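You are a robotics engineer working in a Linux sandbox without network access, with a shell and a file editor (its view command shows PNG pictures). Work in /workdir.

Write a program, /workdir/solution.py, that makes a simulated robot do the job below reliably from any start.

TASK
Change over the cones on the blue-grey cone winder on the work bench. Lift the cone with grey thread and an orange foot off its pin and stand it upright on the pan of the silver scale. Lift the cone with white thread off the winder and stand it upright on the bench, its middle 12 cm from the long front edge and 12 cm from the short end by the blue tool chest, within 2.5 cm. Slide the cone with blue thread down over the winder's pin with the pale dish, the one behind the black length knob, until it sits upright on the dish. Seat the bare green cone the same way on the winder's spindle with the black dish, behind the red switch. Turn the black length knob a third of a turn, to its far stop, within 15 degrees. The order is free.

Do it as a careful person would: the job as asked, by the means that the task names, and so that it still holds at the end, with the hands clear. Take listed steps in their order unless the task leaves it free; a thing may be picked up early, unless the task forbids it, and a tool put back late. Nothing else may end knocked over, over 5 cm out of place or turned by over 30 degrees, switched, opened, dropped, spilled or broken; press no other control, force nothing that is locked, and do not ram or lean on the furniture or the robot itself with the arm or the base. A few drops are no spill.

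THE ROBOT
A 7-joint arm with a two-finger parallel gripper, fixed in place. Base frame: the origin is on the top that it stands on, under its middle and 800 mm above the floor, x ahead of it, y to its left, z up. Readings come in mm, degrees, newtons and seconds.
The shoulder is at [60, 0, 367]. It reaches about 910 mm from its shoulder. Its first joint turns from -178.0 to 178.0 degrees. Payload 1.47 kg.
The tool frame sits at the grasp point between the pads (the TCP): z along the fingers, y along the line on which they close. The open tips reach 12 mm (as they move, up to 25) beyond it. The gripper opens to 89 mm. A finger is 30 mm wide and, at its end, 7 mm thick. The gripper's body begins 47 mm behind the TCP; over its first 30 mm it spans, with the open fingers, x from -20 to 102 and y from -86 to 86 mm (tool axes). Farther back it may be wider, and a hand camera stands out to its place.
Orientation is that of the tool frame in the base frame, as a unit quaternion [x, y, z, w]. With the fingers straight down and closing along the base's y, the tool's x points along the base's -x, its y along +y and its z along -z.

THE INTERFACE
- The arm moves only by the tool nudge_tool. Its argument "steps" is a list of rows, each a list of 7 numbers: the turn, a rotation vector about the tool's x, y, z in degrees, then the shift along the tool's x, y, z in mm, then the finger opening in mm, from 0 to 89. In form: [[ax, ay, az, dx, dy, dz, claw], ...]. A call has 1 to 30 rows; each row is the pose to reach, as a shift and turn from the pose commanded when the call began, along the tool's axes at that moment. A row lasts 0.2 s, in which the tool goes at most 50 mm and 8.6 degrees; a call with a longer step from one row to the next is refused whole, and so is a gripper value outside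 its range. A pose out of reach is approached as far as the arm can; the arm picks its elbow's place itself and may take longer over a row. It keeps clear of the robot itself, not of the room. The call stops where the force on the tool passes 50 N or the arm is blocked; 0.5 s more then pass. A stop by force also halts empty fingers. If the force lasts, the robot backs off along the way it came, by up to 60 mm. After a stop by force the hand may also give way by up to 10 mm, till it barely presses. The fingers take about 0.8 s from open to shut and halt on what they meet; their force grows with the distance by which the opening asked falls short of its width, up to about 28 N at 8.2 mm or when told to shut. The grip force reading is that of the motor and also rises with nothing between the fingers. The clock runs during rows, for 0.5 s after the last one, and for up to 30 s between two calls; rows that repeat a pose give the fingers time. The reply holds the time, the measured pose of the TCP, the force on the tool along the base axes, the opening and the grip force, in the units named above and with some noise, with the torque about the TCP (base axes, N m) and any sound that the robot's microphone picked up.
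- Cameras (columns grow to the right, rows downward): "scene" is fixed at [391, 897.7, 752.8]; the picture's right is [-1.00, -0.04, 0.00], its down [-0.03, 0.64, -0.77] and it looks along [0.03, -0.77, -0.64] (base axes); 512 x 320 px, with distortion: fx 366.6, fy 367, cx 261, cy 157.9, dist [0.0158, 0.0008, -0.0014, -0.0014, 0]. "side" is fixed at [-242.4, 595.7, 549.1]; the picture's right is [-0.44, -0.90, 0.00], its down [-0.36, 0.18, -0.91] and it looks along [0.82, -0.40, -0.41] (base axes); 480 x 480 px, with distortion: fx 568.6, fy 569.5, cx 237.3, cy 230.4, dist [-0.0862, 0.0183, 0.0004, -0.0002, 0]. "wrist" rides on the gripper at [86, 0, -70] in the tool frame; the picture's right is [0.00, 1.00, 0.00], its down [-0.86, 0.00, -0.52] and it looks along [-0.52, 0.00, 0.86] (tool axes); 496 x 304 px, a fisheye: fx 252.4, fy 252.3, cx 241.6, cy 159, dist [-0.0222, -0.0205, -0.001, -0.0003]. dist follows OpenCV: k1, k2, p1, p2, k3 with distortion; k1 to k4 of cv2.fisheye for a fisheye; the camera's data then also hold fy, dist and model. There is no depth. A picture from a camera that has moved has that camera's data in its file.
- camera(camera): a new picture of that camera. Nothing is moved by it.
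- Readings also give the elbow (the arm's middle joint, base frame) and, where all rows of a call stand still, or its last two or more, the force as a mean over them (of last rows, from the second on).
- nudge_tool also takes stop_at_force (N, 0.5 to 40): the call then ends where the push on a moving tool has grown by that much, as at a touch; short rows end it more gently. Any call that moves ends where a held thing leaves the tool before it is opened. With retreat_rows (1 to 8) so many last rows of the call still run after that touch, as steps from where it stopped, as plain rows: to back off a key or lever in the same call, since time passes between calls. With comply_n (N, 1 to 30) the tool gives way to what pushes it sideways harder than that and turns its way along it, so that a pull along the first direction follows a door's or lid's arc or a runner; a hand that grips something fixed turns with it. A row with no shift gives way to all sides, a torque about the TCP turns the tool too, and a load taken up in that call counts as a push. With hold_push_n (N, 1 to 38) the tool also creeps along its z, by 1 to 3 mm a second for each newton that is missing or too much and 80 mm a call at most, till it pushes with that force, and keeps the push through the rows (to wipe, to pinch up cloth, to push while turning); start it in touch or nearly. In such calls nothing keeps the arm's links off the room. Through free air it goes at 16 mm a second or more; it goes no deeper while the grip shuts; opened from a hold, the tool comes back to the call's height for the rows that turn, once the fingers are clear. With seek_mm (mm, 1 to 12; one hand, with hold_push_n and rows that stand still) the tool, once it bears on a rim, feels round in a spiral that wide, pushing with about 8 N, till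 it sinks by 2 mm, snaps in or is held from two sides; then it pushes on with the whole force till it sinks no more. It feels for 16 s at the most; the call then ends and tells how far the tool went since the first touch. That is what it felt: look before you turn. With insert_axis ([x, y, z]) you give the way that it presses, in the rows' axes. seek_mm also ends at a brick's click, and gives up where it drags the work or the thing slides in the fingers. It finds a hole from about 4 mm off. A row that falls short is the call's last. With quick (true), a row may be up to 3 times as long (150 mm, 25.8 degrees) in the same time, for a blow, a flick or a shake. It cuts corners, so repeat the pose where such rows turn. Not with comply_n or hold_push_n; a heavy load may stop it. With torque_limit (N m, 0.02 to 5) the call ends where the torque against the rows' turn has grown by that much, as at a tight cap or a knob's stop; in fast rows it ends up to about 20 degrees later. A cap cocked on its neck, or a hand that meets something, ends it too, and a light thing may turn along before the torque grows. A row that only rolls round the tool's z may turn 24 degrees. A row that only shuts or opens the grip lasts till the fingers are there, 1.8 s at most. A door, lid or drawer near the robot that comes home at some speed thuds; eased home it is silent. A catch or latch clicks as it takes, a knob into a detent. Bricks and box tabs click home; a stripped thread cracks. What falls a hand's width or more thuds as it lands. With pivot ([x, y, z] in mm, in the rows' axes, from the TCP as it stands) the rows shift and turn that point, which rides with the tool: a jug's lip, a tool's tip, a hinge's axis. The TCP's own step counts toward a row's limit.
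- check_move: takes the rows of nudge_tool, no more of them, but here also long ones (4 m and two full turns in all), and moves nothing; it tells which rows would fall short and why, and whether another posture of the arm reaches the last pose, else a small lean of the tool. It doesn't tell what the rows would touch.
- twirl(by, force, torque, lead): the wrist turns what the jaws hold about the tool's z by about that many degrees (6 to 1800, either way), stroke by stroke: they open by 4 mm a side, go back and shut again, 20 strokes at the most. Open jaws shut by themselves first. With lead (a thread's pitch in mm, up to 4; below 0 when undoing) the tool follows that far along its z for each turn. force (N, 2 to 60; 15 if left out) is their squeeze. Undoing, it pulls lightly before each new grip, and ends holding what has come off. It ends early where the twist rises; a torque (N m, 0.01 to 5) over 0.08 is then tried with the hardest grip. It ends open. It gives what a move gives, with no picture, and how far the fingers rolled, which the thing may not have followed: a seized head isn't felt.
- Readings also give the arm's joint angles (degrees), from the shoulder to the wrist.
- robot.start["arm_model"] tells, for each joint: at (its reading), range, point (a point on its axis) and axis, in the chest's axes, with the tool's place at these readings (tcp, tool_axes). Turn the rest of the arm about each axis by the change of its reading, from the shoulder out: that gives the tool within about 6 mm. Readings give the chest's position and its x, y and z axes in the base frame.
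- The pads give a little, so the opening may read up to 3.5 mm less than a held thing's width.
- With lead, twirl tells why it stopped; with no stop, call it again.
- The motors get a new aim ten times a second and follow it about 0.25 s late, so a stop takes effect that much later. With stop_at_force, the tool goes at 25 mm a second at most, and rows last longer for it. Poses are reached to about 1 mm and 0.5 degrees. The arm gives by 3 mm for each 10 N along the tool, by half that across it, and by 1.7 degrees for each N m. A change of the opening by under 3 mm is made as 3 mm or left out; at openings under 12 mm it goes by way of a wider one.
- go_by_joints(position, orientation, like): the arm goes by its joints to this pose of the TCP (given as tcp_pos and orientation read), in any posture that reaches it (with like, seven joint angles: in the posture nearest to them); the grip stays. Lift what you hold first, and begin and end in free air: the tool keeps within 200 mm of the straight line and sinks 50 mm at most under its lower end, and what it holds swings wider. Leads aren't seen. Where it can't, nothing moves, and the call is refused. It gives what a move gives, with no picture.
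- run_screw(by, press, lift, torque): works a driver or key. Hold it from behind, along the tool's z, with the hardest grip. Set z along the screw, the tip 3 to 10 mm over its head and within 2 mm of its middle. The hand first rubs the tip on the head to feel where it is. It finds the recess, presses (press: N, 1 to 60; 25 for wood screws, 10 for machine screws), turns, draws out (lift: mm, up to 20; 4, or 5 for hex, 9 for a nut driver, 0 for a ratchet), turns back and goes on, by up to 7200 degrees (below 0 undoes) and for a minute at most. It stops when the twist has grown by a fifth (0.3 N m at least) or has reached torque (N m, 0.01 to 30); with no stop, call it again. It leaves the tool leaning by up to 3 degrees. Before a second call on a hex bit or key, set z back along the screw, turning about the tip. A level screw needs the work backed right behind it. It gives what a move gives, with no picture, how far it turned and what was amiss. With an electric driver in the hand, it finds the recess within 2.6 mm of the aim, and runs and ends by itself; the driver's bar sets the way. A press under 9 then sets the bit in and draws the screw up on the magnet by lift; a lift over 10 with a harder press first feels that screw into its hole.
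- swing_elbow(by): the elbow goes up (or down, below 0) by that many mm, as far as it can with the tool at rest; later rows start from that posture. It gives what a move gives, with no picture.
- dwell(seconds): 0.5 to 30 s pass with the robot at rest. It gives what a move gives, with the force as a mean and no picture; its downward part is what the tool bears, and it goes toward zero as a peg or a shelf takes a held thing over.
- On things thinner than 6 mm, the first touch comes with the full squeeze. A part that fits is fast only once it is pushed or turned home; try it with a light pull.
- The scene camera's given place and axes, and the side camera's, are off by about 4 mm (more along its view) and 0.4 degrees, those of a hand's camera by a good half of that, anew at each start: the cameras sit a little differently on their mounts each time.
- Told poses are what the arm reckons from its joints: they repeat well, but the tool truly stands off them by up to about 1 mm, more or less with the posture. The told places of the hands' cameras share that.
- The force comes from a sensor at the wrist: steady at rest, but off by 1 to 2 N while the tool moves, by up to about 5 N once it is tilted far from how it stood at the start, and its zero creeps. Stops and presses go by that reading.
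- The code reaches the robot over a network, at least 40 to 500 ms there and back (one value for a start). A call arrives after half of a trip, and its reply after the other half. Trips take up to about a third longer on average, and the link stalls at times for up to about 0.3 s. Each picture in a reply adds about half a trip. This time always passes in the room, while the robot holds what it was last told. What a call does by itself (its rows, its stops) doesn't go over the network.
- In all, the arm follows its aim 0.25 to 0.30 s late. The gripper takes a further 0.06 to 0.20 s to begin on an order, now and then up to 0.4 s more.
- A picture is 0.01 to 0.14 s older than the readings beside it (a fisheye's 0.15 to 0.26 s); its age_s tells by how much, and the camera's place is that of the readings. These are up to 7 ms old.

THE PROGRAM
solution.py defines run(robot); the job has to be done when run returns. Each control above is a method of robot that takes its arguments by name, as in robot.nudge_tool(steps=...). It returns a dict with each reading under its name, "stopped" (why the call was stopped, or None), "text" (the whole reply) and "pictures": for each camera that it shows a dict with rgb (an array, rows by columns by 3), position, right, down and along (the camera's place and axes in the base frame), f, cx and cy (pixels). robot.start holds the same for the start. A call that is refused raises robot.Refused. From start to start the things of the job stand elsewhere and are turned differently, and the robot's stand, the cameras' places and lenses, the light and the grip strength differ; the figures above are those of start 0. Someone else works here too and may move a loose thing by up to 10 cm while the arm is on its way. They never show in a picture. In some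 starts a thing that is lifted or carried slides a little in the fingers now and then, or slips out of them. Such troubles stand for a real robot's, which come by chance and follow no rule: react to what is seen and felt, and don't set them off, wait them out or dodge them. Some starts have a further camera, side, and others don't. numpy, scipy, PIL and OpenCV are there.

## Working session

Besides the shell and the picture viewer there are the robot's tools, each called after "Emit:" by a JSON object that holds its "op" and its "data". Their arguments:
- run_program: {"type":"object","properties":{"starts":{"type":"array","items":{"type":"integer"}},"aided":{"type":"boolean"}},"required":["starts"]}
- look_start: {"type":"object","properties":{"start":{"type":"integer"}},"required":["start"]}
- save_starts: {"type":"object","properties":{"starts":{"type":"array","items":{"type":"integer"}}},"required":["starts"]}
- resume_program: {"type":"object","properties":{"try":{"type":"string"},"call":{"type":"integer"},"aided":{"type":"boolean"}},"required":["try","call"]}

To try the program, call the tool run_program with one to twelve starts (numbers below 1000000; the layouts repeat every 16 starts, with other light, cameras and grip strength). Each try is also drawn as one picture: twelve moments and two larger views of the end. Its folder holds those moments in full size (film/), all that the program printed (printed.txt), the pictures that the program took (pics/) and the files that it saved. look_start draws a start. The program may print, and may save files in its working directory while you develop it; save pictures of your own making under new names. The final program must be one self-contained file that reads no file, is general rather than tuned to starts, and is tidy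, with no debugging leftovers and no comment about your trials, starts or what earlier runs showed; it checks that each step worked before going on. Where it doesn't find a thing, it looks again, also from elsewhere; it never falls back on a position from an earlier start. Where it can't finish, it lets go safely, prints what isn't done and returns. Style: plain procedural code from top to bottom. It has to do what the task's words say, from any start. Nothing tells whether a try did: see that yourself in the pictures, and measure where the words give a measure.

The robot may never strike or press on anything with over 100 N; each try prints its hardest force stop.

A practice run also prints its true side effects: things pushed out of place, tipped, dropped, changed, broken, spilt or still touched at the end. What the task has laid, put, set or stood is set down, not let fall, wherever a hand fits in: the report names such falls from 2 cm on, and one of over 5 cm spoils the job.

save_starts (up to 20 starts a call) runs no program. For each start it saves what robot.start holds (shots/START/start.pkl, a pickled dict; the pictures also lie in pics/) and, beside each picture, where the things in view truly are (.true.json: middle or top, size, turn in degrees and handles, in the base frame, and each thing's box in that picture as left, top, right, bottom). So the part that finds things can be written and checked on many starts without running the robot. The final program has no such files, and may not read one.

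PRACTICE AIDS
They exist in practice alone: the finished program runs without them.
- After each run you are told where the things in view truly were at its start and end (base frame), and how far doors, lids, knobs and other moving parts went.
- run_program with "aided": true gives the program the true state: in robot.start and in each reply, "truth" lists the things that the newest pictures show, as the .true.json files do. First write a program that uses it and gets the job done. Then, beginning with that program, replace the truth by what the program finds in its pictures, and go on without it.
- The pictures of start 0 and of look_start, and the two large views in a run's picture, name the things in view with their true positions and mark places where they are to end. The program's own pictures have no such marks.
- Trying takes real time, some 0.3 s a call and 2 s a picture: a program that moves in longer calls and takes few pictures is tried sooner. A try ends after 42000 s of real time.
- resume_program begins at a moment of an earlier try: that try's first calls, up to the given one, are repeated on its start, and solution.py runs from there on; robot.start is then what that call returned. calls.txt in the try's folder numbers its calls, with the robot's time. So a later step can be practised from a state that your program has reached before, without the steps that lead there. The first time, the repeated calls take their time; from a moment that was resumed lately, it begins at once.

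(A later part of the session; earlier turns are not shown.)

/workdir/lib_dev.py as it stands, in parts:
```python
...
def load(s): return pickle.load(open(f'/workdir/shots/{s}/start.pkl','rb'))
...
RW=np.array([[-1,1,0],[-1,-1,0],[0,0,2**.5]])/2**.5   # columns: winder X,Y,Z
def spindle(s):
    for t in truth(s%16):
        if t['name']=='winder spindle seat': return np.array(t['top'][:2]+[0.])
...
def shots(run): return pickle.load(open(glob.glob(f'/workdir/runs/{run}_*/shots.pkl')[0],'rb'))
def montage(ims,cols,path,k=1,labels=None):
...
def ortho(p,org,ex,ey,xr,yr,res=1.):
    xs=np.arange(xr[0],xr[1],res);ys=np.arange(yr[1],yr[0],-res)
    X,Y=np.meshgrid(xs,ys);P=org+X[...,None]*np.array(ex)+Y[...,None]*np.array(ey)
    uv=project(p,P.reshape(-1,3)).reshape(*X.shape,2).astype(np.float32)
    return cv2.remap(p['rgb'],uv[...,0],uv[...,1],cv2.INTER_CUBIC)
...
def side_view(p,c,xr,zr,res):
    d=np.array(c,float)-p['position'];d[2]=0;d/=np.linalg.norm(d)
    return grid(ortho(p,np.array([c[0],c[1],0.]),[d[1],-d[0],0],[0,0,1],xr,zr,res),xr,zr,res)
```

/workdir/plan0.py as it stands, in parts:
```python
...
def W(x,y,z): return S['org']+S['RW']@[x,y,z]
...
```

Emit:
{"op": "run_program", "data": {"starts": [1,2,3,6,7,9,14,15], "aided": true}}

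```text
start 1: the program ran to its end; ended at 186 s after 93 calls; force stops 0; side effects: none; picture: runs/005_start1/film.png
truly, at the start (base frame, mm): wound bobbin cone middle [629.0, 99.0, 169.0], turned -135.0 degrees; bench scale pan top [296.0, 157.0, 18.0], turned -135.0 degrees; thread cone middle [749.0, 219.0, 163.0], turned -135.0 degrees; work bench top top [120.0, 21.0, 0.0], turned -135.0 degrees; thread cone middle [457.0, 409.0, 84.0], turned 50.0 degrees; winder supply pin top [749.0, 219.0, 79.0], turned -135.0 degrees; empty cone middle [304.0, 375.0, 84.0], turned -135.0 degrees; winder spindle seat top [629.0, 99.0, 85.0], turned -135.0 degrees; winder length dial middle [675.0, 315.0, 88.0], turned to 0.0 degrees (shut 0.0, open 120.0); gauge plunger middle [290.0, -78.0, 183.0], slid to 49.8 (shut 0.0, open 50.0); bench power switch middle [545.0, -276.0, 144.0], turned to 90.0 degrees (shut 0.0, open 90.0); winder switch middle [527.0, 166.0, 88.0], turned to 0.0 degrees (shut 0.0, open 60.0); winder spindle middle [629.0, 99.0, 98.0], turned to 0.0 degrees (shut 0.0, open 360.0); winder plug middle [600.0, -175.0, 70.0], turned -135.0 degrees
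truly, at the end (base frame, mm): wound bobbin cone middle [296.0, 157.0, 102.0], turned -134.0 degrees; bench scale pan top [296.0, 157.0, 18.0], turned -135.0 degrees; thread cone middle [487.0, 544.0, 84.0], turned -115.0 degrees; thread cone middle [750.0, 219.0, 163.0], turned 30.0 degrees; winder supply pin top [749.0, 219.0, 79.0], turned -135.0 degrees; empty cone middle [628.0, 100.0, 169.0], turned -139.0 degrees; winder spindle seat top [629.0, 99.0, 85.0], turned -135.0 degrees; winder length dial middle [675.0, 315.0, 88.0], turned to 120.0 degrees (shut 0.0, open 120.0); winder spindle middle [629.0, 99.0, 98.0], turned to 0.4 degrees (shut 0.0, open 360.0); winder switch middle [527.0, 166.0, 88.0], turned to 0.0 degrees (shut 0.0, open 60.0); cross screwdriver middle [742.0, 389.0, 15.0], turned -45.0 degrees; cone winder cord middle [609.0, -77.0, 9.0]; ink pad middle [1011.0, 474.0, 78.0], turned -135.0 degrees; bench scale middle [283.0, 170.0, 9.0], turned -135.0 degrees; winder plug middle [600.0, -175.0, 70.0], turned -135.0 degrees; batch record card middle [905.0, 608.0, 71.0], turned -135.0 degrees
truly, parts that move: winder length dial turns from 0 (shut) to 120 (open) degrees: 0 at the start, 0 to 120 on the way, 120 at the end; gauge plunger slides from 0 (shut) to 50 (open) mm: 49.8 at the start, 49.8 to 49.8 on the way, 49.8 at the end; bench power switch turns from 0 (shut) to 90 (open) degrees: 90 at the start, 90 to 90 on the way, 90 at the end; winder switch turns from 0 (shut) to 60 (open) degrees: 0 at the start, 0 to 0 on the way, 0 at the end; winder spindle turns from 0 (shut) to 360 (open) degrees: 0 at the start, -0.1 to 0.5 on the way, 0.4 at the end; thickness gauge needle turns from -5 (shut) to 305 (open) degrees: 298.8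 at the start, 298.8 to 298.8 on the way, 298.8 at the end; bench scale tare button slides from 0 (shut) to 2 (open) mm: -0 at the start, -0 to -0 on the way, -0 at the end
knob w 10.1 17.3 F [0, 0, 1, 1] turn 133

start 2: the program ran to its end; ended at 182 s after 93 calls; force stops 0; side effects: none; picture: runs/005_start2/film.png
truly, at the start (base frame, mm): wound bobbin cone middle [629.0, 99.0, 169.0], turned -135.0 degrees; bench scale pan top [296.0, 157.0, 18.0], turned -135.0 degrees; thread cone middle [749.0, 219.0, 163.0], turned -135.0 degrees; work bench top top [120.0, 21.0, 0.0], turned -135.0 degrees; thread cone middle [435.0, 426.0, 84.0], turned -52.0 degrees; winder supply pin top [749.0, 219.0, 79.0], turned -135.0 degrees; empty cone middle [304.0, 375.0, 84.0], turned -135.0 degrees; winder spindle seat top [629.0, 99.0, 85.0], turned -135.0 degrees; winder length dial middle [675.0, 315.0, 88.0], turned to 0.0 degrees (shut 0.0, open 120.0); winder switch middle [527.0, 166.0, 88.0], turned to 0.0 degrees (shut 0.0, open 60.0); gauge plunger middle [290.0, -78.0, 183.0], slid to 49.8 (shut 0.0, open 50.0)
truly, at the end (base frame, mm): wound bobbin cone middle [297.0, 157.0, 102.0], turned -135.0 degrees; bench scale pan top [296.0, 157.0, 18.0], turned -135.0 degrees; thread cone middle [487.0, 544.0, 84.0], turned -129.0 degrees; work bench top top [120.0, 21.0, 0.0], turned -135.0 degrees; thread cone middle [750.0, 218.0, 163.0], turned -72.0 degrees; winder supply pin top [749.0, 219.0, 79.0], turned -135.0 degrees; empty cone middle [628.0, 99.0, 169.0], turned -133.0 degrees; winder spindle seat top [629.0, 99.0, 85.0], turned -135.0 degrees; winder length dial middle [675.0, 315.0, 88.0], turned to 120.0 degrees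 (shut 0.0, open 120.0); winder spindle middle [629.0, 99.0, 98.0], turned to -0.0 degrees (shut 0.0, open 360.0); winder switch middle [527.0, 166.0, 88.0], turned to 0.0 degrees (shut 0.0, open 60.0); cross screwdriver middle [742.0, 389.0, 15.0], turned -45.0 degrees; cone winder cord middle [609.0, -77.0, 9.0]; ink pad middle [1011.0, 474.0, 78.0], turned -135.0 degrees; bench scale middle [283.0, 170.0, 9.0], turned -135.0 degrees; winder plug middle [600.0, -175.0, 70.0], turned -135.0 degrees
truly, parts that move: winder length dial turns from 0 (shut) to 120 (open) degrees: 0 at the start, 0 to 120 on the way, 120 at the end; winder switch turns from 0 (shut) to 60 (open) degrees: 0 at the start, 0 to 0 on the way, 0 at the end; gauge plunger slides from 0 (shut) to 50 (open) mm: 49.8 at the start, 49.8 to 49.8 on the way, 49.8 at the end; thickness gauge needle turns from -5 (shut) to 305 (open) degrees: 298.8 at the start, 298.8 to 298.8 on the way, 298.8 at the end; bench scale tare button slides from 0 (shut) to 2 (open) mm: -0 at the start, -0 to -0 on the way, -0 at the end; winder spindle turns from 0 (shut) to 360 (open) degrees: 0 at the start, 0 to 0.1 on the way, -0 at the end; bench power switch turns from 0 (shut) to 90 (open) degrees: 90 at the start, 90 to 90 on the way, 90 at the end
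knob w 10.0 12.0 F [0, 0, 2, 2] turn 124

start 3: the program ran to its end; ended at 167 s after 95 calls; force stops 0; side effects: none; picture: runs/005_start3/film.png
truly, at the start (base frame, mm): wound bobbin cone middle [665.0, 64.0, 169.0], turned -135.0 degrees; bench scale pan top [331.0, 122.0, 18.0], turned -135.0 degrees; thread cone middle [785.0, 184.0, 163.0], turned -135.0 degrees; work bench top top [156.0, -14.0, 0.0], turned -135.0 degrees; thread cone middle [523.0, 348.0, 84.0], turned 134.0 degrees; winder supply pin top [785.0, 184.0, 79.0], turned -135.0 degrees; empty cone middle [382.0, 321.0, 84.0], turned -119.0 degrees; winder spindle seat top [665.0, 64.0, 85.0], turned -135.0 degrees; winder length dial middle [711.0, 279.0, 88.0], turned to 0.0 degrees (shut 0.0, open 120.0)
truly, at the end (base frame, mm): wound bobbin cone middle [333.0, 122.0, 102.0], turned -135.0 degrees; bench scale pan top [331.0, 122.0, 18.0], turned -135.0 degrees; thread cone middle [523.0, 509.0, 84.0], turned -114.0 degrees; work bench top top [156.0, -14.0, 0.0], turned -135.0 degrees; thread cone middle [787.0, 183.0, 163.0], turned 113.0 degrees; winder supply pin top [785.0, 184.0, 79.0], turned -135.0 degrees; empty cone middle [664.0, 64.0, 169.0], turned -125.0 degrees; winder spindle seat top [665.0, 64.0, 85.0], turned -135.0 degrees; winder length dial middle [711.0, 279.0, 88.0], turned to 120.0 degrees (shut 0.0, open 120.0); winder spindle middle [665.0, 64.0, 98.0], turned to 1.3 degrees (shut 0.0, open 360.0); winder switch middle [562.0, 131.0, 88.0], turned to 0.0 degrees (shut 0.0, open 60.0); cross screwdriver middle [778.0, 354.0, 15.0], turned -45.0 degrees; cone winder cord middle [645.0, -112.0, 9.0]; ink pad middle [1046.0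, 439.0, 78.0], turned -135.0 degrees; bench scale middle [318.0, 134.0, 9.0], turned -135.0 degrees; winder plug middle [635.0, -211.0, 70.0], turned -135.0 degrees
truly, parts that move: winder length dial turns from 0 (shut) to 120 (open) degrees: 0 at the start, 0 to 120 on the way, 120 at the end; winder switch turns from 0 (shut) to 60 (open) degrees: 0 at the start, 0 to 0 on the way, 0 at the end; gauge plunger slides from 0 (shut) to 50 (open) mm: 49.8 at the start, 49.8 to 49.8 on the way, 49.8 at the end; thickness gauge needle turns from -5 (shut) to 305 (open) degrees: 298.8 at the start, 298.8 to 298.8 on the way, 298.8 at the end; bench scale tare button slides from 0 (shut) to 2 (open) mm: -0 at the start, -0 to -0 on the way, -0 at the end; winder spindle turns from 0 (shut) to 360 (open) degrees: 0 at the start, 0 to 1.3 on the way, 1.3 at the end; bench power switch turns from 0 (shut) to 90 (open) degrees: 90 at the start, 90 to 90 on the way, 90 at the end
knob w 10.1 16.9 F [0, 0, 1, 2] turn 132
MOVED blue [-100.4 -301.2   84. ] [ -31.8 -292.    84. ] 0 t 134.6

start 6: the program ran to its end; ended at 201 s after 93 calls; force stops 0; side effects: none; picture: runs/005_start6/film.png
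truly, at the start (base frame, mm): wound bobbin cone middle [665.0, 64.0, 169.0], turned -135.0 degrees; bench scale pan top [331.0, 122.0, 18.0], turned -135.0 degrees; thread cone middle [791.0, 184.0, 163.0], turned -40.0 degrees; work bench top top [156.0, -14.0, 0.0], turned -135.0 degrees; thread cone middle [449.0, 407.0, 84.0], turned -164.0 degrees; winder supply pin top [785.0, 184.0, 79.0], turned -135.0 degrees; empty cone middle [339.0, 339.0, 84.0], turned -135.0 degrees; winder spindle seat top [665.0, 64.0, 85.0], turned -135.0 degrees; winder length dial middle [711.0, 279.0, 88.0], turned to 0.0 degrees (shut 0.0, open 120.0); winder switch middle [562.0, 131.0, 88.0], turned to 0.0 degrees (shut 0.0, open 60.0); bench scale middle [318.0, 134.0, 9.0], turned -135.0 degrees; gauge plunger middle [325.0, -113.0, 183.0], slid to 49.8 (shut 0.0, open 50.0); bench scale tare button middle [218.0, 156.0, 19.0], slid to -0.0 (shut 0.0, open 2.0); thickness gauge needle middle [299.0, -91.0, 135.0], turned to 298.8 degrees (shut -5.0, open 305.0); winder spindle middle [665.0, 64.0, 98.0], turned to 0.0 degrees (shut 0.0, open 360.0)
truly, at the end (base frame, mm): wound bobbin cone middle [332.0, 122.0, 102.0], turned -135.0 degrees; bench scale pan top [331.0, 122.0, 18.0], turned -135.0 degrees; thread cone middle [522.0, 509.0, 84.0], turned -51.0 degrees; work bench top top [156.0, -14.0, 0.0], turned -135.0 degrees; thread cone middle [785.0, 184.0, 163.0], turned 177.0 degrees; winder supply pin top [785.0, 184.0, 79.0], turned -135.0 degrees; empty cone middle [664.0, 63.0, 169.0], turned -140.0 degrees; winder spindle seat top [665.0, 64.0, 85.0], turned -135.0 degrees; winder length dial middle [711.0, 279.0, 88.0], turned to 120.0 degrees (shut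 0.0, open 120.0); winder spindle middle [665.0, 64.0, 98.0], turned to -1.7 degrees (shut 0.0, open 360.0); winder switch middle [562.0, 131.0, 88.0], turned to 0.0 degrees (shut 0.0, open 60.0); cross screwdriver middle [778.0, 354.0, 15.0], turned -45.0 degrees; cone winder cord middle [645.0, -112.0, 9.0]; ink pad middle [1046.0, 439.0, 78.0], turned -135.0 degrees; bench scale middle [318.0, 134.0, 9.0], turned -135.0 degrees; winder plug middle [635.0, -211.0, 70.0], turned -135.0 degrees
truly, parts that move: winder length dial turns from 0 (shut) to 120 (open) degrees: 0 at the start, 0 to 120 on the way, 120 at the end; winder switch turns from 0 (shut) to 60 (open) degrees: 0 at the start, 0 to 0 on the way, 0 at the end; gauge plunger slides from 0 (shut) to 50 (open) mm: 49.8 at the start, 49.8 to 49.8 on the way, 49.8 at the end; bench scale tare button slides from 0 (shut) to 2 (open) mm: -0 at the start, -0 to -0 on the way, -0 at the end; thickness gauge needle turns from -5 (shut) to 305 (open) degrees: 298.8 at the start, 298.8 to 298.8 on the way, 298.8 at the end; winder spindle turns from 0 (shut) to 360 (open) degrees: 0 at the start, -1.9 to 0 on the way, -1.7 at the end; bench power switch turns from 0 (shut) to 90 (open) degrees: 90 at the start, 90 to 90 on the way, 90 at the end
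knob w 10.0 16.3 F [0, 1, 1, 1] turn 132

start 7: the program ran to its end; ended at 170 s after 96 calls; force stops 0; side effects: none; picture: runs/005_start7/film.png
truly, at the start (base frame, mm): wound bobbin cone middle [629.0, 99.0, 169.0], turned -135.0 degrees; bench scale pan top [296.0, 157.0, 18.0], turned -135.0 degrees; thread cone middle [727.0, 170.0, 162.0], turned 43.0 degrees; work bench top top [120.0, 21.0, 0.0], turned -135.0 degrees; thread cone middle [467.0, 382.0, 84.0], turned -135.0 degrees; winder supply pin top [750.0, 219.0, 79.0], turned -135.0 degrees; empty cone middle [348.0, 331.0, 84.0], turned -151.0 degrees; winder spindle seat top [629.0, 99.0, 85.0], turned -135.0 degrees; winder length dial middle [675.0, 315.0, 88.0], turned to 0.0 degrees (shut 0.0, open 120.0); winder switch middle [527.0, 166.0, 88.0], turned to 0.0 degrees (shut 0.0, open 60.0); winder spindle middle [629.0, 99.0, 98.0], turned to 0.0 degrees (shut 0.0, open 360.0)
truly, at the end (base frame, mm): wound bobbin cone middle [296.0, 157.0, 102.0], turned -135.0 degrees; bench scale pan top [296.0, 157.0, 18.0], turned -135.0 degrees; thread cone middle [500.0, 542.0, 84.0], turned 64.0 degrees; work bench top top [120.0, 21.0, 0.0], turned -135.0 degrees; thread cone middle [750.0, 218.0, 163.0], turned -156.0 degrees; winder supply pin top [750.0, 219.0, 79.0], turned -135.0 degrees; empty cone middle [628.0, 99.0, 169.0], turned -141.0 degrees; winder spindle seat top [629.0, 99.0, 85.0], turned -135.0 degrees; winder length dial middle [675.0, 315.0, 88.0], turned to 120.0 degrees (shut 0.0, open 120.0); winder spindle middle [629.0, 99.0, 98.0], turned to -0.5 degrees (shut 0.0, open 360.0); winder switch middle [527.0, 166.0, 88.0], turned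 to 0.0 degrees (shut 0.0, open 60.0); cross screwdriver middle [742.0, 389.0, 15.0], turned -45.0 degrees; cone winder cord middle [609.0, -77.0, 9.0]; ink pad middle [1011.0, 474.0, 78.0], turned -135.0 degrees; bench scale middle [283.0, 170.0, 9.0], turned -135.0 degrees; winder plug middle [600.0, -175.0, 70.0], turned -135.0 degrees
truly, parts that move: winder length dial turns from 0 (shut) to 120 (open) degrees: 0 at the start, 0 to 120 on the way, 120 at the end; winder switch turns from 0 (shut) to 60 (open) degrees: 0 at the start, 0 to 0 on the way, 0 at the end; winder spindle turns from 0 (shut) to 360 (open) degrees: 0 at the start, -0.7 to 0.1 on the way, -0.5 at the end; gauge plunger slides from 0 (shut) to 50 (open) mm: 49.8 at the start, 49.8 to 49.8 on the way, 49.8 at the end; thickness gauge needle turns from -5 (shut) to 305 (open) degrees: 298.8 at the start, 298.8 to 298.8 on the way, 298.8 at the end; bench scale tare button slides from 0 (shut) to 2 (open) mm: -0 at the start, -0 to -0 on the way, -0 at the end; bench power switch turns from 0 (shut) to 90 (open) degrees: 90 at the start, 90 to 90 on the way, 90 at the end
MOVED green [  34.6 -362.7   84. ] [  -9.2 -402.3   84. ] 0 t 41.4
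MOVED green [  -9.2 -402.3   84. ] [ -34.6 -426.4   84. ] 0 t 44.8
knob w 10.1 12.0 F [1, 0, 1, 1] turn 124

start 9: the program ran to its end; ended at 172 s after 97 calls; force stops 0; side effects: none; picture: runs/005_start9/film.png
truly, at the start (base frame, mm): wound bobbin cone middle [594.0, 64.0, 169.0], turned -135.0 degrees; bench scale pan top [260.0, 122.0, 18.0], turned -135.0 degrees; thread cone middle [714.0, 184.0, 163.0], turned -135.0 degrees; work bench top top [85.0, -14.0, 0.0], turned -135.0 degrees; thread cone middle [384.0, 385.0, 84.0], turned 48.0 degrees; winder supply pin top [714.0, 184.0, 79.0], turned -135.0 degrees; empty cone middle [269.0, 339.0, 84.0], turned -135.0 degrees; winder spindle seat top [594.0, 64.0, 85.0], turned -135.0 degrees; winder length dial middle [640.0, 279.0, 88.0], turned to 0.0 degrees (shut 0.0, open 120.0); gauge plunger middle [255.0, -113.0, 183.0], slid to 49.8 (shut 0.0, open 50.0); bench power switch middle [509.0, -311.0, 144.0], turned to 90.0 degrees (shut 0.0, open 90.0); winder plug middle [564.0, -211.0, 70.0], turned -135.0 degrees; cone winder cord middle [574.0, -112.0, 9.0]; winder spindle middle [594.0, 64.0, 98.0], turned to 0.0 degrees (shut 0.0, open 360.0); rubber stamp middle [318.0, -332.0, 39.0], turned -45.0 degrees; winder switch middle [491.0, 131.0, 88.0], turned to 0.0 degrees (shut 0.0, open 60.0)
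truly, at the end (base frame, mm): wound bobbin cone middle [261.0, 122.0, 102.0], turned -133.0 degrees; bench scale pan top [260.0, 122.0, 18.0], turned -135.0 degrees; thread cone middle [453.0, 509.0, 84.0], turned -119.0 degrees; thread cone middle [714.0, 184.0, 163.0], turned 28.0 degrees; winder supply pin top [714.0, 184.0, 79.0], turned -135.0 degrees; empty cone middle [593.0, 64.0, 169.0], turned -132.0 degrees; winder spindle seat top [594.0, 64.0, 85.0], turned -135.0 degrees; winder length dial middle [640.0, 279.0, 88.0], turned to 120.0 degrees (shut 0.0, open 120.0); winder spindle middle [594.0, 64.0, 98.0], turned to 0.2 degrees (shut 0.0, open 360.0); winder switch middle [491.0, 131.0, 88.0], turned to 0.0 degrees (shut 0.0, open 60.0); cross screwdriver middle [707.0, 354.0, 15.0], turned -45.0 degrees; cone winder cord middle [574.0, -112.0, 9.0]; ink pad middle [976.0, 439.0, 78.0], turned -135.0 degrees; bench scale middle [247.0, 134.0, 9.0], turned -135.0 degrees; winder plug middle [564.0, -211.0, 70.0], turned -135.0 degrees; batch record card middle [870.0, 573.0, 71.0], turned -135.0 degrees
truly, parts that move: winder length dial turns from 0 (shut) to 120 (open) degrees: 0 at the start, 0 to 120 on the way, 120 at the end; gauge plunger slides from 0 (shut) to 50 (open) mm: 49.8 at the start, 49.8 to 49.8 on the way, 49.8 at the end; bench power switch turns from 0 (shut) to 90 (open) degrees: 90 at the start, 90 to 90 on the way, 90 at the end; winder spindle turns from 0 (shut) to 360 (open) degrees: 0 at the start, 0 to 0.2 on the way, 0.2 at the end; winder switch turns from 0 (shut) to 60 (open) degrees: 0 at the start, 0 to 0 on the way, 0 at the end; thickness gauge needle turns from -5 (shut) to 305 (open) degrees: 298.8 at the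 start, 298.8 to 298.8 on the way, 298.8 at the end; bench scale tare button slides from 0 (shut) to 2 (open) mm: -0 at the start, -0 to -0 on the way, -0 at the end
MOVED green [  35.4 -424.3   84. ] [  29.7 -483.7   84. ] 0 t 43.7
knob w 9.9 16.1 F [0, 1, 1, 1] turn 131

start 14: the program ran to its end; ended at 178 s after 92 calls; force stops 0; side effects: none; picture: runs/005_start14/film.png
truly, at the start (base frame, mm): wound bobbin cone middle [629.0, 99.0, 169.0], turned -135.0 degrees; bench scale pan top [296.0, 157.0, 18.0], turned -135.0 degrees; thread cone middle [728.0, 168.0, 162.0], turned 151.0 degrees; work bench top top [120.0, 21.0, 0.0], turned -135.0 degrees; thread cone middle [467.0, 382.0, 84.0], turned -135.0 degrees; winder supply pin top [749.0, 219.0, 79.0], turned -135.0 degrees; empty cone middle [310.0, 405.0, 84.0], turned -173.0 degrees; winder spindle seat top [629.0, 99.0, 85.0], turned -135.0 degrees; winder length dial middle [675.0, 315.0, 88.0], turned to 0.0 degrees (shut 0.0, open 120.0)
truly, at the end (base frame, mm): wound bobbin cone middle [298.0, 157.0, 102.0], turned -132.0 degrees; bench scale pan top [296.0, 157.0, 18.0], turned -135.0 degrees; thread cone middle [487.0, 544.0, 84.0], turned 160.0 degrees; work bench top top [120.0, 21.0, 0.0], turned -135.0 degrees; thread cone middle [749.0, 219.0, 163.0], turned -155.0 degrees; winder supply pin top [749.0, 219.0, 79.0], turned -135.0 degrees; empty cone middle [629.0, 99.0, 169.0], turned -178.0 degrees; winder spindle seat top [629.0, 99.0, 85.0], turned -135.0 degrees; winder length dial middle [675.0, 315.0, 88.0], turned to 120.0 degrees (shut 0.0, open 120.0); winder spindle middle [629.0, 99.0, 98.0], turned to 0.6 degrees (shut 0.0, open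 360.0); winder switch middle [527.0, 166.0, 88.0], turned to 0.0 degrees (shut 0.0, open 60.0); cross screwdriver middle [742.0, 389.0, 15.0], turned -45.0 degrees; ink pad middle [1011.0, 474.0, 78.0], turned -135.0 degrees; bench scale middle [283.0, 170.0, 9.0], turned -135.0 degrees; winder plug middle [600.0, -175.0, 70.0], turned -135.0 degrees; batch record card middle [905.0, 608.0, 71.0], turned -135.0 degrees
truly, parts that move: winder length dial turns from 0 (shut) to 120 (open) degrees: 0 at the start, 0 to 120 on the way, 120 at the end; winder switch turns from 0 (shut) to 60 (open) degrees: 0 at the start, 0 to 0 on the way, 0 at the end; gauge plunger slides from 0 (shut) to 50 (open) mm: 49.8 at the start, 49.8 to 49.8 on the way, 49.8 at the end; thickness gauge needle turns from -5 (shut) to 305 (open) degrees: 298.8 at the start, 298.8 to 298.8 on the way, 298.8 at the end; bench scale tare button slides from 0 (shut) to 2 (open) mm: -0 at the start, -0 to -0 on the way, -0 at the end; winder spindle turns from 0 (shut) to 360 (open) degrees: 0 at the start, 0 to 0.6 on the way, 0.6 at the end; bench power switch turns from 0 (shut) to 90 (open) degrees: 90 at the start, 90 to 90 on the way, 90 at the end
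knob w 10.0 15.9 F [1, 3, 3, 2] turn 131

start 15: the program ran to its end; ended at 175 s after 106 calls; force stops 0; side effects: none; picture: runs/005_start15/film.png
truly, at the start (base frame, mm): wound bobbin cone middle [665.0, 134.0, 169.0], turned -135.0 degrees; bench scale pan top [331.0, 192.0, 18.0], turned -135.0 degrees; thread cone middle [740.0, 216.0, 162.0], turned 139.0 degrees; work bench top top [156.0, 57.0, 0.0], turned -135.0 degrees; thread cone middle [502.0, 395.0, 84.0], turned -83.0 degrees; winder supply pin top [785.0, 255.0, 79.0], turned -135.0 degrees; empty cone middle [339.0, 410.0, 84.0], turned -135.0 degrees; winder spindle seat top [665.0, 134.0, 85.0], turned -135.0 degrees; winder length dial middle [711.0, 350.0, 88.0], turned to 0.0 degrees (shut 0.0, open 120.0); winder switch middle [562.0, 202.0, 88.0], turned to 0.0 degrees (shut 0.0, open 60.0); gauge plunger middle [325.0, -42.0, 183.0], slid to 49.8 (shut 0.0, open 50.0); bench scale middle [318.0, 205.0, 9.0], turned -135.0 degrees; bench scale tare button middle [218.0, 227.0, 19.0], slid to -0.0 (shut 0.0, open 2.0)
truly, at the end (base frame, mm): wound bobbin cone middle [331.0, 192.0, 102.0], turned -135.0 degrees; bench scale pan top [331.0, 192.0, 18.0], turned -135.0 degrees; thread cone middle [523.0, 580.0, 84.0], turned -176.0 degrees; work bench top top [156.0, 57.0, 0.0], turned -135.0 degrees; thread cone middle [787.0, 254.0, 163.0], turned -91.0 degrees; winder supply pin top [785.0, 255.0, 79.0], turned -135.0 degrees; empty cone middle [665.0, 134.0, 169.0], turned -134.0 degrees; winder spindle seat top [665.0, 134.0, 85.0], turned -135.0 degrees; winder length dial middle [711.0, 350.0, 88.0], turned to 120.0 degrees (shut 0.0,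 open 120.0); winder spindle middle [665.0, 134.0, 98.0], turned to 2.1 degrees (shut 0.0, open 360.0); winder switch middle [562.0, 202.0, 88.0], turned to 0.0 degrees (shut 0.0, open 60.0); cross screwdriver middle [778.0, 424.0, 15.0], turned -45.0 degrees; cone winder cord middle [645.0, -42.0, 9.0]; ink pad middle [1046.0, 509.0, 78.0], turned -135.0 degrees; bench scale middle [318.0, 205.0, 9.0], turned -135.0 degrees; winder plug middle [635.0, -140.0, 70.0], turned -135.0 degrees
truly, parts that move: winder length dial turns from 0 (shut) to 120 (open) degrees: 0 at the start, 0 to 120 on the way, 120 at the end; winder switch turns from 0 (shut) to 60 (open) degrees: 0 at the start, 0 to 0 on the way, 0 at the end; gauge plunger slides from 0 (shut) to 50 (open) mm: 49.8 at the start, 49.8 to 49.8 on the way, 49.8 at the end; bench scale tare button slides from 0 (shut) to 2 (open) mm: -0 at the start, -0 to -0 on the way, -0 at the end; thickness gauge needle turns from -5 (shut) to 305 (open) degrees: 298.8 at the start, 298.8 to 298.8 on the way, 298.8 at the end; winder spindle turns from 0 (shut) to 360 (open) degrees: 0 at the start, 0 to 2.1 on the way, 2.1 at the end; bench power switch turns from 0 (shut) to 90 (open) degrees: 90 at the start, 90 to 90 on the way, 90 at the end
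knob w 10.8 17.6 F [1, 1, 1, 1] turn 134
LOST blue tcp [ -69.4 -300.4  247.7] t 139.5 held since 136.4
   now [ -70.7 -304.1   84. ] tilt 0
```

```bash
cd /workdir; grep -A22 -m1 "^white yaw" runs/005_start7/log.txt | sed -E 's/ q \[.*\] t/ t/; s/; the commanded.*//' | cut -c1-140; for s in 1 2 3 6 9 14 15; do grep -E "yaw|touch" runs/005_start$s/log.txt | sed -E 's/ own.*arm/ arm/' | tr '\n' ';'; echo; done; grep -B3 LOST runs/005_start15/log.txt | cut -c1-230
```

```text
white yaw -15 h 90 gap 2.3 own 5.3 arm 37.0
move [630.4 195.9 308. ] -> [631.  195.5 307.5] rot err 0.3 F [0.1, 0.3, -0.1] w 56.9 0.0 t 75.8 None
move [644.9 192.  183. ] -> [645.2 191.9 183.2] rot err 0.3 F [0.0, 0.3, -0.1] w 56.9 0.0 t 78.0 None
move [727. 170. 168.] -> [726.2 171.  167.6] rot err 0.3 F [-0.6, 2.4, 0.0] w 56.4 0.1 t 82.5 None
move [726.2 171.  167.6] -> [726.8 170.9 169.1] rot err 0.3 F [1.4, 2.4, 1.6] w 42.0 27.5 t 84.8 None
move [727. 170. 183.] -> [726.3 171.1 180.6] rot err 0.4 F [1.0, 3.1, -1.6] w 42.0 27.4 t 85.8 None
   held white rel [ 4.7 -0.2  3. ] tilt 2
move [630.4 195.9 268. ] -> [631.1 195.5 268.4] rot err 0.7 F [0.4, 0.2, -0.9] w 41.3 26.5 t 92.0 None
   held white rel [ 5.2 -0.5  3.7] tilt 5
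white yaw 0 h 90 gap 60.1 own 5.3 arm 116.0
move [487.2 544.1 290. ] -> [484.9 543.7 291.1] rot err 0.3 F [0.0, 0.2, -0.9] w 40.8 25.6 t 96.5 None
   held white rel [ 8.  -0.7  4.5] tilt 7
move [487.2 544.1 120. ] -> [488.3 544.1 120.3] rot err 0.1 F [0.2, 0.2, -0.9] w 40.8 25.8 t 99.8 None
   held white rel [ 7.8 -0.1  5.1] tilt 7
move [487.2 544.1  84. ] -> [488.3 544.6  97.7] rot err 0.3 F [0.1, 0.0, 0.4] w 40.8 25.3 t 103.6 stopped in row 15: the force on the tool c
  touch at 7.7
move [488.3 544.6  97.7] -> [487.  543.9  97.6] rot err 0.5 F [0.3, 0.1, -0.3] w 63.1 0.1 t 104.9 None
move [417.  543.9 107.6] -> [417.6 543.5 107.5] rot err 0.4 F [0.2, 0.2, -0.2] w 63.1 0.0 t 106.6 None
lean 0.0
move [675.  314.7 186. ] -> [674.7 315.1 186.1] rot err 0.3 F [-0.1, -0.2, -0.3] w 30.5 0.0 t 112.8 None
move [675.  314.7 116. ] -> [675.  315.1 117. ] rot err 0.4 F [-0.2, -0.2, 0.1] w 30.5 0.1 t 116.5 None
move [675.  315.1 117. ] -> [675.  315.1 116.8] rot err 0.0 F [0.0, -0.2, 0.0] w 10.1 27.7 t 118.1 None
move [675.  315.1 116.8] -> [675.  315.1 116.8] rot err 0.0 F [0.1, -0.2, 0.1] w 13.9 0.1 t 119.7 None
grey yaw -15 h 128 gap 31.8 arm 44.2;  touch at 0.7;green yaw -15 h 128 gap 95.8 arm 129.5;  touch at 0.2;white yaw -20 h 90 gap 25.2 arm 86.4;white yaw 0 h 90 gap 32.6 arm 88.8;  touch at 0.5;blue yaw 0 h 90 gap 61.8 arm 138.7;  touch at -0.5;
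grey yaw -15 h 128 gap 31.8 arm 44.2;  touch at 0.4;green yaw -15 h 128 gap 77.9 arm 117.0;  touch at 3.9;white yaw -20 h 90 gap 25.2 arm 87.3;white yaw -15 h 90 gap 25.9 arm 88.9;  touch at 0.2;blue yaw 0 h 90 gap 54.7 arm 146.4;  touch at 1.1;
grey yaw -15 h 128 gap 31.8 arm 44.1;  touch at -0.3;green yaw -15 h 128 gap 84.1 arm 119.2;  touch at 0.3;white yaw -20 h 90 gap 25.2 arm 86.6;white yaw 0 h 90 gap 63.3 arm 126.3;  touch at 0.3;blue yaw 0 h 90 gap 64.5 arm 136.0;blue yaw 0 h 90 gap 61.0 arm 92.4;  touch at 0.7;
grey yaw -15 h 128 gap 31.8 arm 44.2;  touch at 0.7;green yaw -15 h 128 gap 61.5 arm 108.9;  touch at 0.6;white yaw -20 h 90 gap 23.7 arm 82.5;white yaw -30 h 90 gap 25.4 arm 91.5;  touch at 0.1;blue yaw 0 h 90 gap 53.9 arm 156.8;  touch at 0.4;
grey yaw -15 h 128 gap 31.8 arm 44.1;  touch at -0.1;green yaw -15 h 128 gap 63.4 arm 104.7;green yaw -25 h 128 gap 92.1 arm 126.7;green yaw -25 h 128 gap 93.7 arm 128.3;  touch at 0.4;white yaw -20 h 90 gap 25.2 arm 87.3;white yaw -5 h 90 gap 27.1 arm 71.1;  touch at 0.5;blue yaw 0 h 90 gap 68.4 arm 163.9;  touch at -0.7;
grey yaw -15 h 128 gap 31.8 arm 44.1;  touch at 0.6;green yaw -15 h 128 gap 97.5 arm 131.0;  touch at 0.7;white yaw -15 h 90 gap 0.7 arm 35.2;white yaw 0 h 90 gap 60.1 arm 116.0;  touch at -0.2;blue yaw 0 h 90 gap 75.8 arm 142.5;  touch at 0.4;
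grey yaw -15 h 128 gap 31.8 arm 44.1;  touch at -0.1;green yaw -15 h 128 gap 101.3 arm 135.1;  touch at 1.2;white yaw -45 h 90 gap 15.5 arm 102.5;white yaw 0 h 90 gap 81.9 arm 133.2;  touch at 0.2;blue yaw 0 h 90 gap 76.4 arm 119.8;blue yaw 0 h 90 gap 80.4 arm 123.2;  touch at 0.1;
move [502. 395. 105.] -> [501.7 394.9 104.8] rot err 0.2 F [0.4, -0.1, -1.6] w 61.6 23.4 q [63.9, 40.4, -10.3, 114.9, -107.8, 44.8, -24.4] t 137.4 None
   held blue rel [5.  0.1 3. ] tilt 0
move [691.2 288.4 294. ] -> [501.6 395.5 247.7] rot err 22.3 F [0.3, -0.2, 0.4] w 0.0 17.4 q [63.2, 19.4, -10.2, 121.4, -96.5, 43.2, -45.1] t 139.5 stopped in row 6: the held thing left the tool; the commanded pose is now the meas
LOST blue tcp [ -69.4 -300.4  247.7] t 139.5 held since 136.4
```

```bash
cd /workdir; for s in 1 2 3 6 7 9 14 15; do echo "== $s"; for k in grey green white blue; do grep -E "held $k" runs/005_start$s/log.txt | sed -E 's/.*rel //; s/ +/ /g' | tr '\n' ' '; echo; done; done | cut -c1-150; python3 -c "
from lib_dev import *
ims=[];lab=[]
for st,keys in [(7,['over1','over2','over3','hover white','pre white','lift white']),(3,['over goal','hover blue','pre blue','before pin','put blue','put white'])]:
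  s=pickle.load(open(f'runs/005_start{st}/shots.pkl','rb'))
  for k in keys: ims.append([x for x in s if x[0]==k][-1][2]['rgb']);lab.append(k)
montage(ims,3,'/tmp/a.png',1,lab)"
```

```text
== 1
[ 0.1 -0.3 43.6] tilt 1 [ 0.9 0.4 44.1] tilt 0 [ 0.6 0. 45.3] tilt 0 
[ 0.1 0.4 43.9] tilt 0 [-0.2 0.7 43.9] tilt 0 [-0.3 0.4 44.2] tilt 0 
[5.1 0.6 3.7] tilt 0 [5.2 0.6 3.3] tilt 10 [5.3 0. 4. ] tilt 0 [4.6 0.2 3.5] tilt 1 
[4.1 0.5 3.5] tilt 0 [ 4.1 -0.1 3.3] tilt 10 [4.2 0.2 3.8] tilt 1 [4.4 0.3 3.1] tilt 1 
== 2
[-1.4 -0.3 44.4] tilt 0 [-1.3 0.7 44.6] tilt 0 [-0.9 0.1 44.4] tilt 0 
[ 0.3 -0.2 44.6] tilt 0 [ 1.6 0.3 44.2] tilt 0 [ 2.1 0.3 47.3] tilt 0 
[5. 0.6 3.5] tilt 0 [ 5. -0. 3.2] tilt 10 [5.5 0.5 2.5] tilt 1 [ 5.6 -0.5 3.2] tilt 0 
[ 6.1 -0.3 3.8] tilt 0 [ 5.5 -0.1 4.6] tilt 10 [5.3 0. 4. ] tilt 0 [6.3 0.3 4.4] tilt 1 
== 3
[-0.1 -0. 44.5] tilt 1 [ 0.1 0.5 43.8] tilt 0 [ 0.2 -0.2 43.3] tilt 1 
[ 0.5 -0.3 43.9] tilt 1 [ 0.1 0.3 44. ] tilt 0 [ 0.3 0.9 44.1] tilt 0 
[5.2 0.2 3.5] tilt 0 [5.2 0.4 3.5] tilt 10 [5.2 0.4 3.2] tilt 0 [ 5.8 -0. 3.8] tilt 0 
[4.6 0.7 3.8] tilt 0 [5.1 0.7 3.9] tilt 10 [4.4 0.8 3.3] tilt 2 [4.4 0.2 3.1] tilt 2 
== 6
[-0.3 -0.2 44.2] tilt 0 [ 0.7 0.4 44.7] tilt 0 [ 0.6 -0.5 44.6] tilt 0 
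[-0.3 -0.1 44.7] tilt 1 [-0.2 -1.1 43.2] tilt 0 [ 0.5 -0.7 44.2] tilt 0 
[ 5.7 -0.5 3.2] tilt 1 [ 5.5 -0.8 2.8] tilt 10 [ 6.1 -0.2 2.6] tilt 0 [ 5.4 -0.8 3.7] tilt 1 
[ 5.5 -1.3 4.5] tilt 1 [ 5.3 -0.6 2.9] tilt 10 [ 5.1 -1.3 2.8] tilt 0 [ 5.7 -0.7 2.7] tilt 1 
== 7
[ 0.3 -0.8 43.7] tilt 0 [-0.2 -0. 43.3] tilt 0 [ 0.8 -0.4 43.7] tilt 0 
[ 0.4 0.1 43.7] tilt 1 [ 0.5 -1.1 43.4] tilt 0 [ 0.6 -0.1 43.6] tilt 0 
[ 4.7 -0.2 3. ] tilt 2 [ 5.2 -0.5 3.7] tilt 5 [ 8. -0.7 4.5] tilt 7 [ 7.8 -0.1 5.1] tilt 7 
[ 5.2 -0.2 3.2] tilt 0 [ 4.5 -0.1 3.6] tilt 10 [ 4.4 -0.6 3.7] tilt 1 [ 4.7 -0.4 3.5] tilt 1 
== 9
[-0.1 0.5 43.8] tilt 1 [-0.1 -0.4 43.8] tilt 0 [ 0.4 0.2 43.7] tilt 0 
[ 0. -0.3 43.6] tilt 1 [ 0.6 -0.1 44.3] tilt 0 [ 0.6 -0. 43.9] tilt 1 
[ 4.2 -0.2 4.3] tilt 1 [ 4.3 -0.3 4. ] tilt 9 [4.1 0.8 4.7] tilt 0 [ 4.6 -0.2 4.4] tilt 1 
[4.3 0.3 1.9] tilt 1 [ 4.7 -0. 2.7] tilt 10 [ 5. -0. 2.2] tilt 1 [ 4.7 -0.1 1.7] tilt 0 
== 14
[-1.4 1.2 44. ] tilt 0 [-1.2 0.6 43.8] tilt 0 [-0.7 0.1 43.6] tilt 0 
[ 0.4 -0.2 44.6] tilt 0 [ 1. 0.7 44.2] tilt 0 [ 0.4 0.5 45. ] tilt 0 
[ 3.7 -0. 1.6] tilt 1 [ 3.9 -0.2 2.1] tilt 2 [4.6 1.2 0.8] tilt 2 [3.8 0.2 2.2] tilt 2 
[6.7 0.3 1.9] tilt 0 [5.6 0. 1.5] tilt 10 [ 5.4 -0.4 2.5] tilt 1 [5.5 0.3 2.2] tilt 0 
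== 15
[ 1. 0.1 43.8] tilt 1 [ 0.6 0.3 43.8] tilt 1 [ 0.9 0.1 44.1] tilt 0 
[ 0.3 -0.1 44.9] tilt 1 [-0.4 0.6 44.6] tilt 0 [ 0.2 0.2 45.2] tilt 0 
[4. 0.3 3.2] tilt 1 [4.7 0. 3.3] tilt 0 [ 4.9 -0.4 3.6] tilt 1 [5. 0.6 3.4] tilt 1 
[5. 0.1 3. ] tilt 0 [ 4.5 -0. 3.7] tilt 0 [4.1 0.5 3.1] tilt 10 [4.5 0.1 3.7] tilt 1 [4.5 0.4 3.5] tilt 1 
```

View /tmp/a.png

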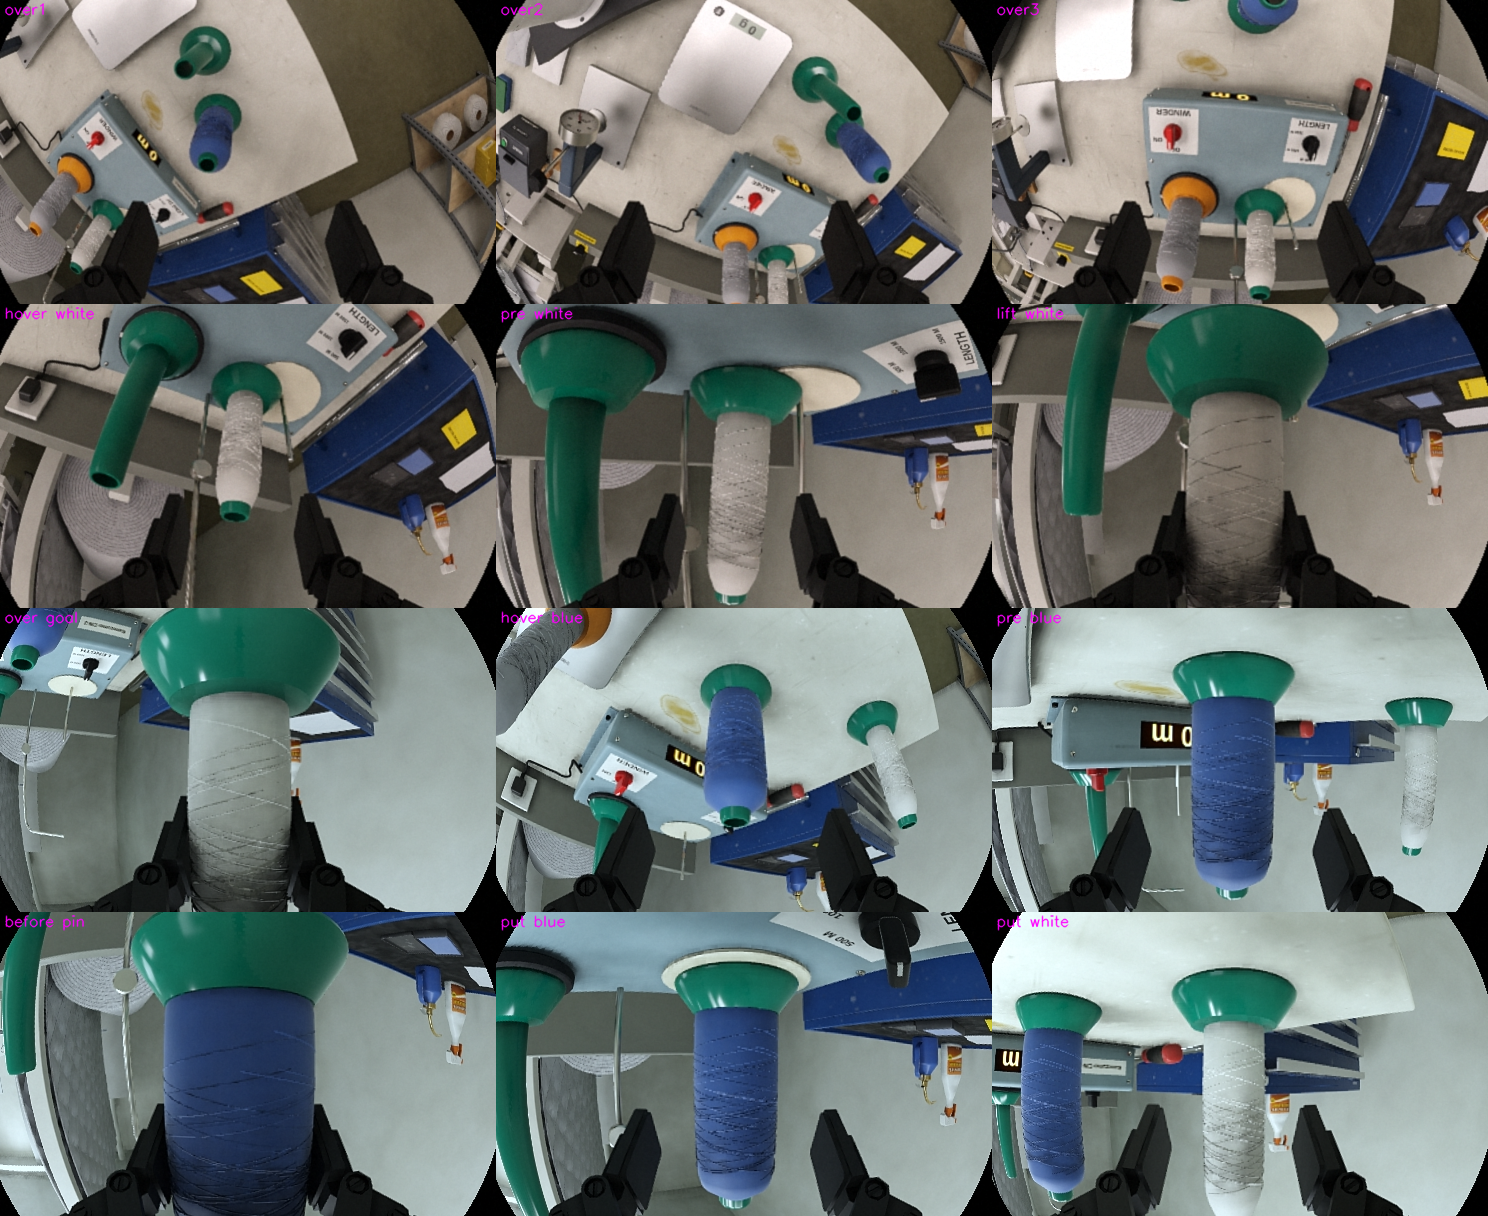

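```bash
cd /workdir; cat >> lib_dev.py <<'E'
def run_shots(d): return pickle.load(open(f'/workdir/runs/{d}/shots.pkl','rb'))
def shot(d,tag,n=-1): return [x for x in run_shots(d) if x[0]==tag][n]
E
python3 -c "
from lib_dev import *
ims=[]
for st in (1,2,3,6,9,15):
    sp=spindle(st);W=lambda x,y,z: sp+RW@[x,y,z]
    ims.append(ortho(shot(f'005_start{st}','over2')[2],W(194.5,-295,18),RW[:,0],RW[:,1],(-125,125),(-140,140),1))
a=np.hstack(ims); ims=[]
for st in (1,3,9):
    sp=spindle(st);W=lambda x,y,z: sp+RW@[x,y,z]
    ims.append(ortho(shot(f'005_start{st}','over1')[2],W(0,0,0),RW[:,0],RW[:,1],(-500,250),(-650,-80),1.5))
b=np.hstack(ims)
sp=spindle(1)
c=np.hstack([side_view(shot('005_start1','pre blue')[2],[457,409,0],(-60,60),(-20,190),.4),side_view(shot('005_start1','pre white')[2],sp,(-60,60),(65,275),.4),side_view(shot('005_start1','put blue')[2],[487,544,0],(-60,60),(-20,190),.4)*0,side_view(shot('005_start1','put white')[2],[487,544,0],(-60,60),(-20,190),.4),side_view(shot('005_start1','put blue')[2],sp,(-60,60),(65,275),.4)])
cv2.imwrite('/tmp/a.png',np.vstack([a,b,c])[...,::-1])
"
```

```text
(no output)
```

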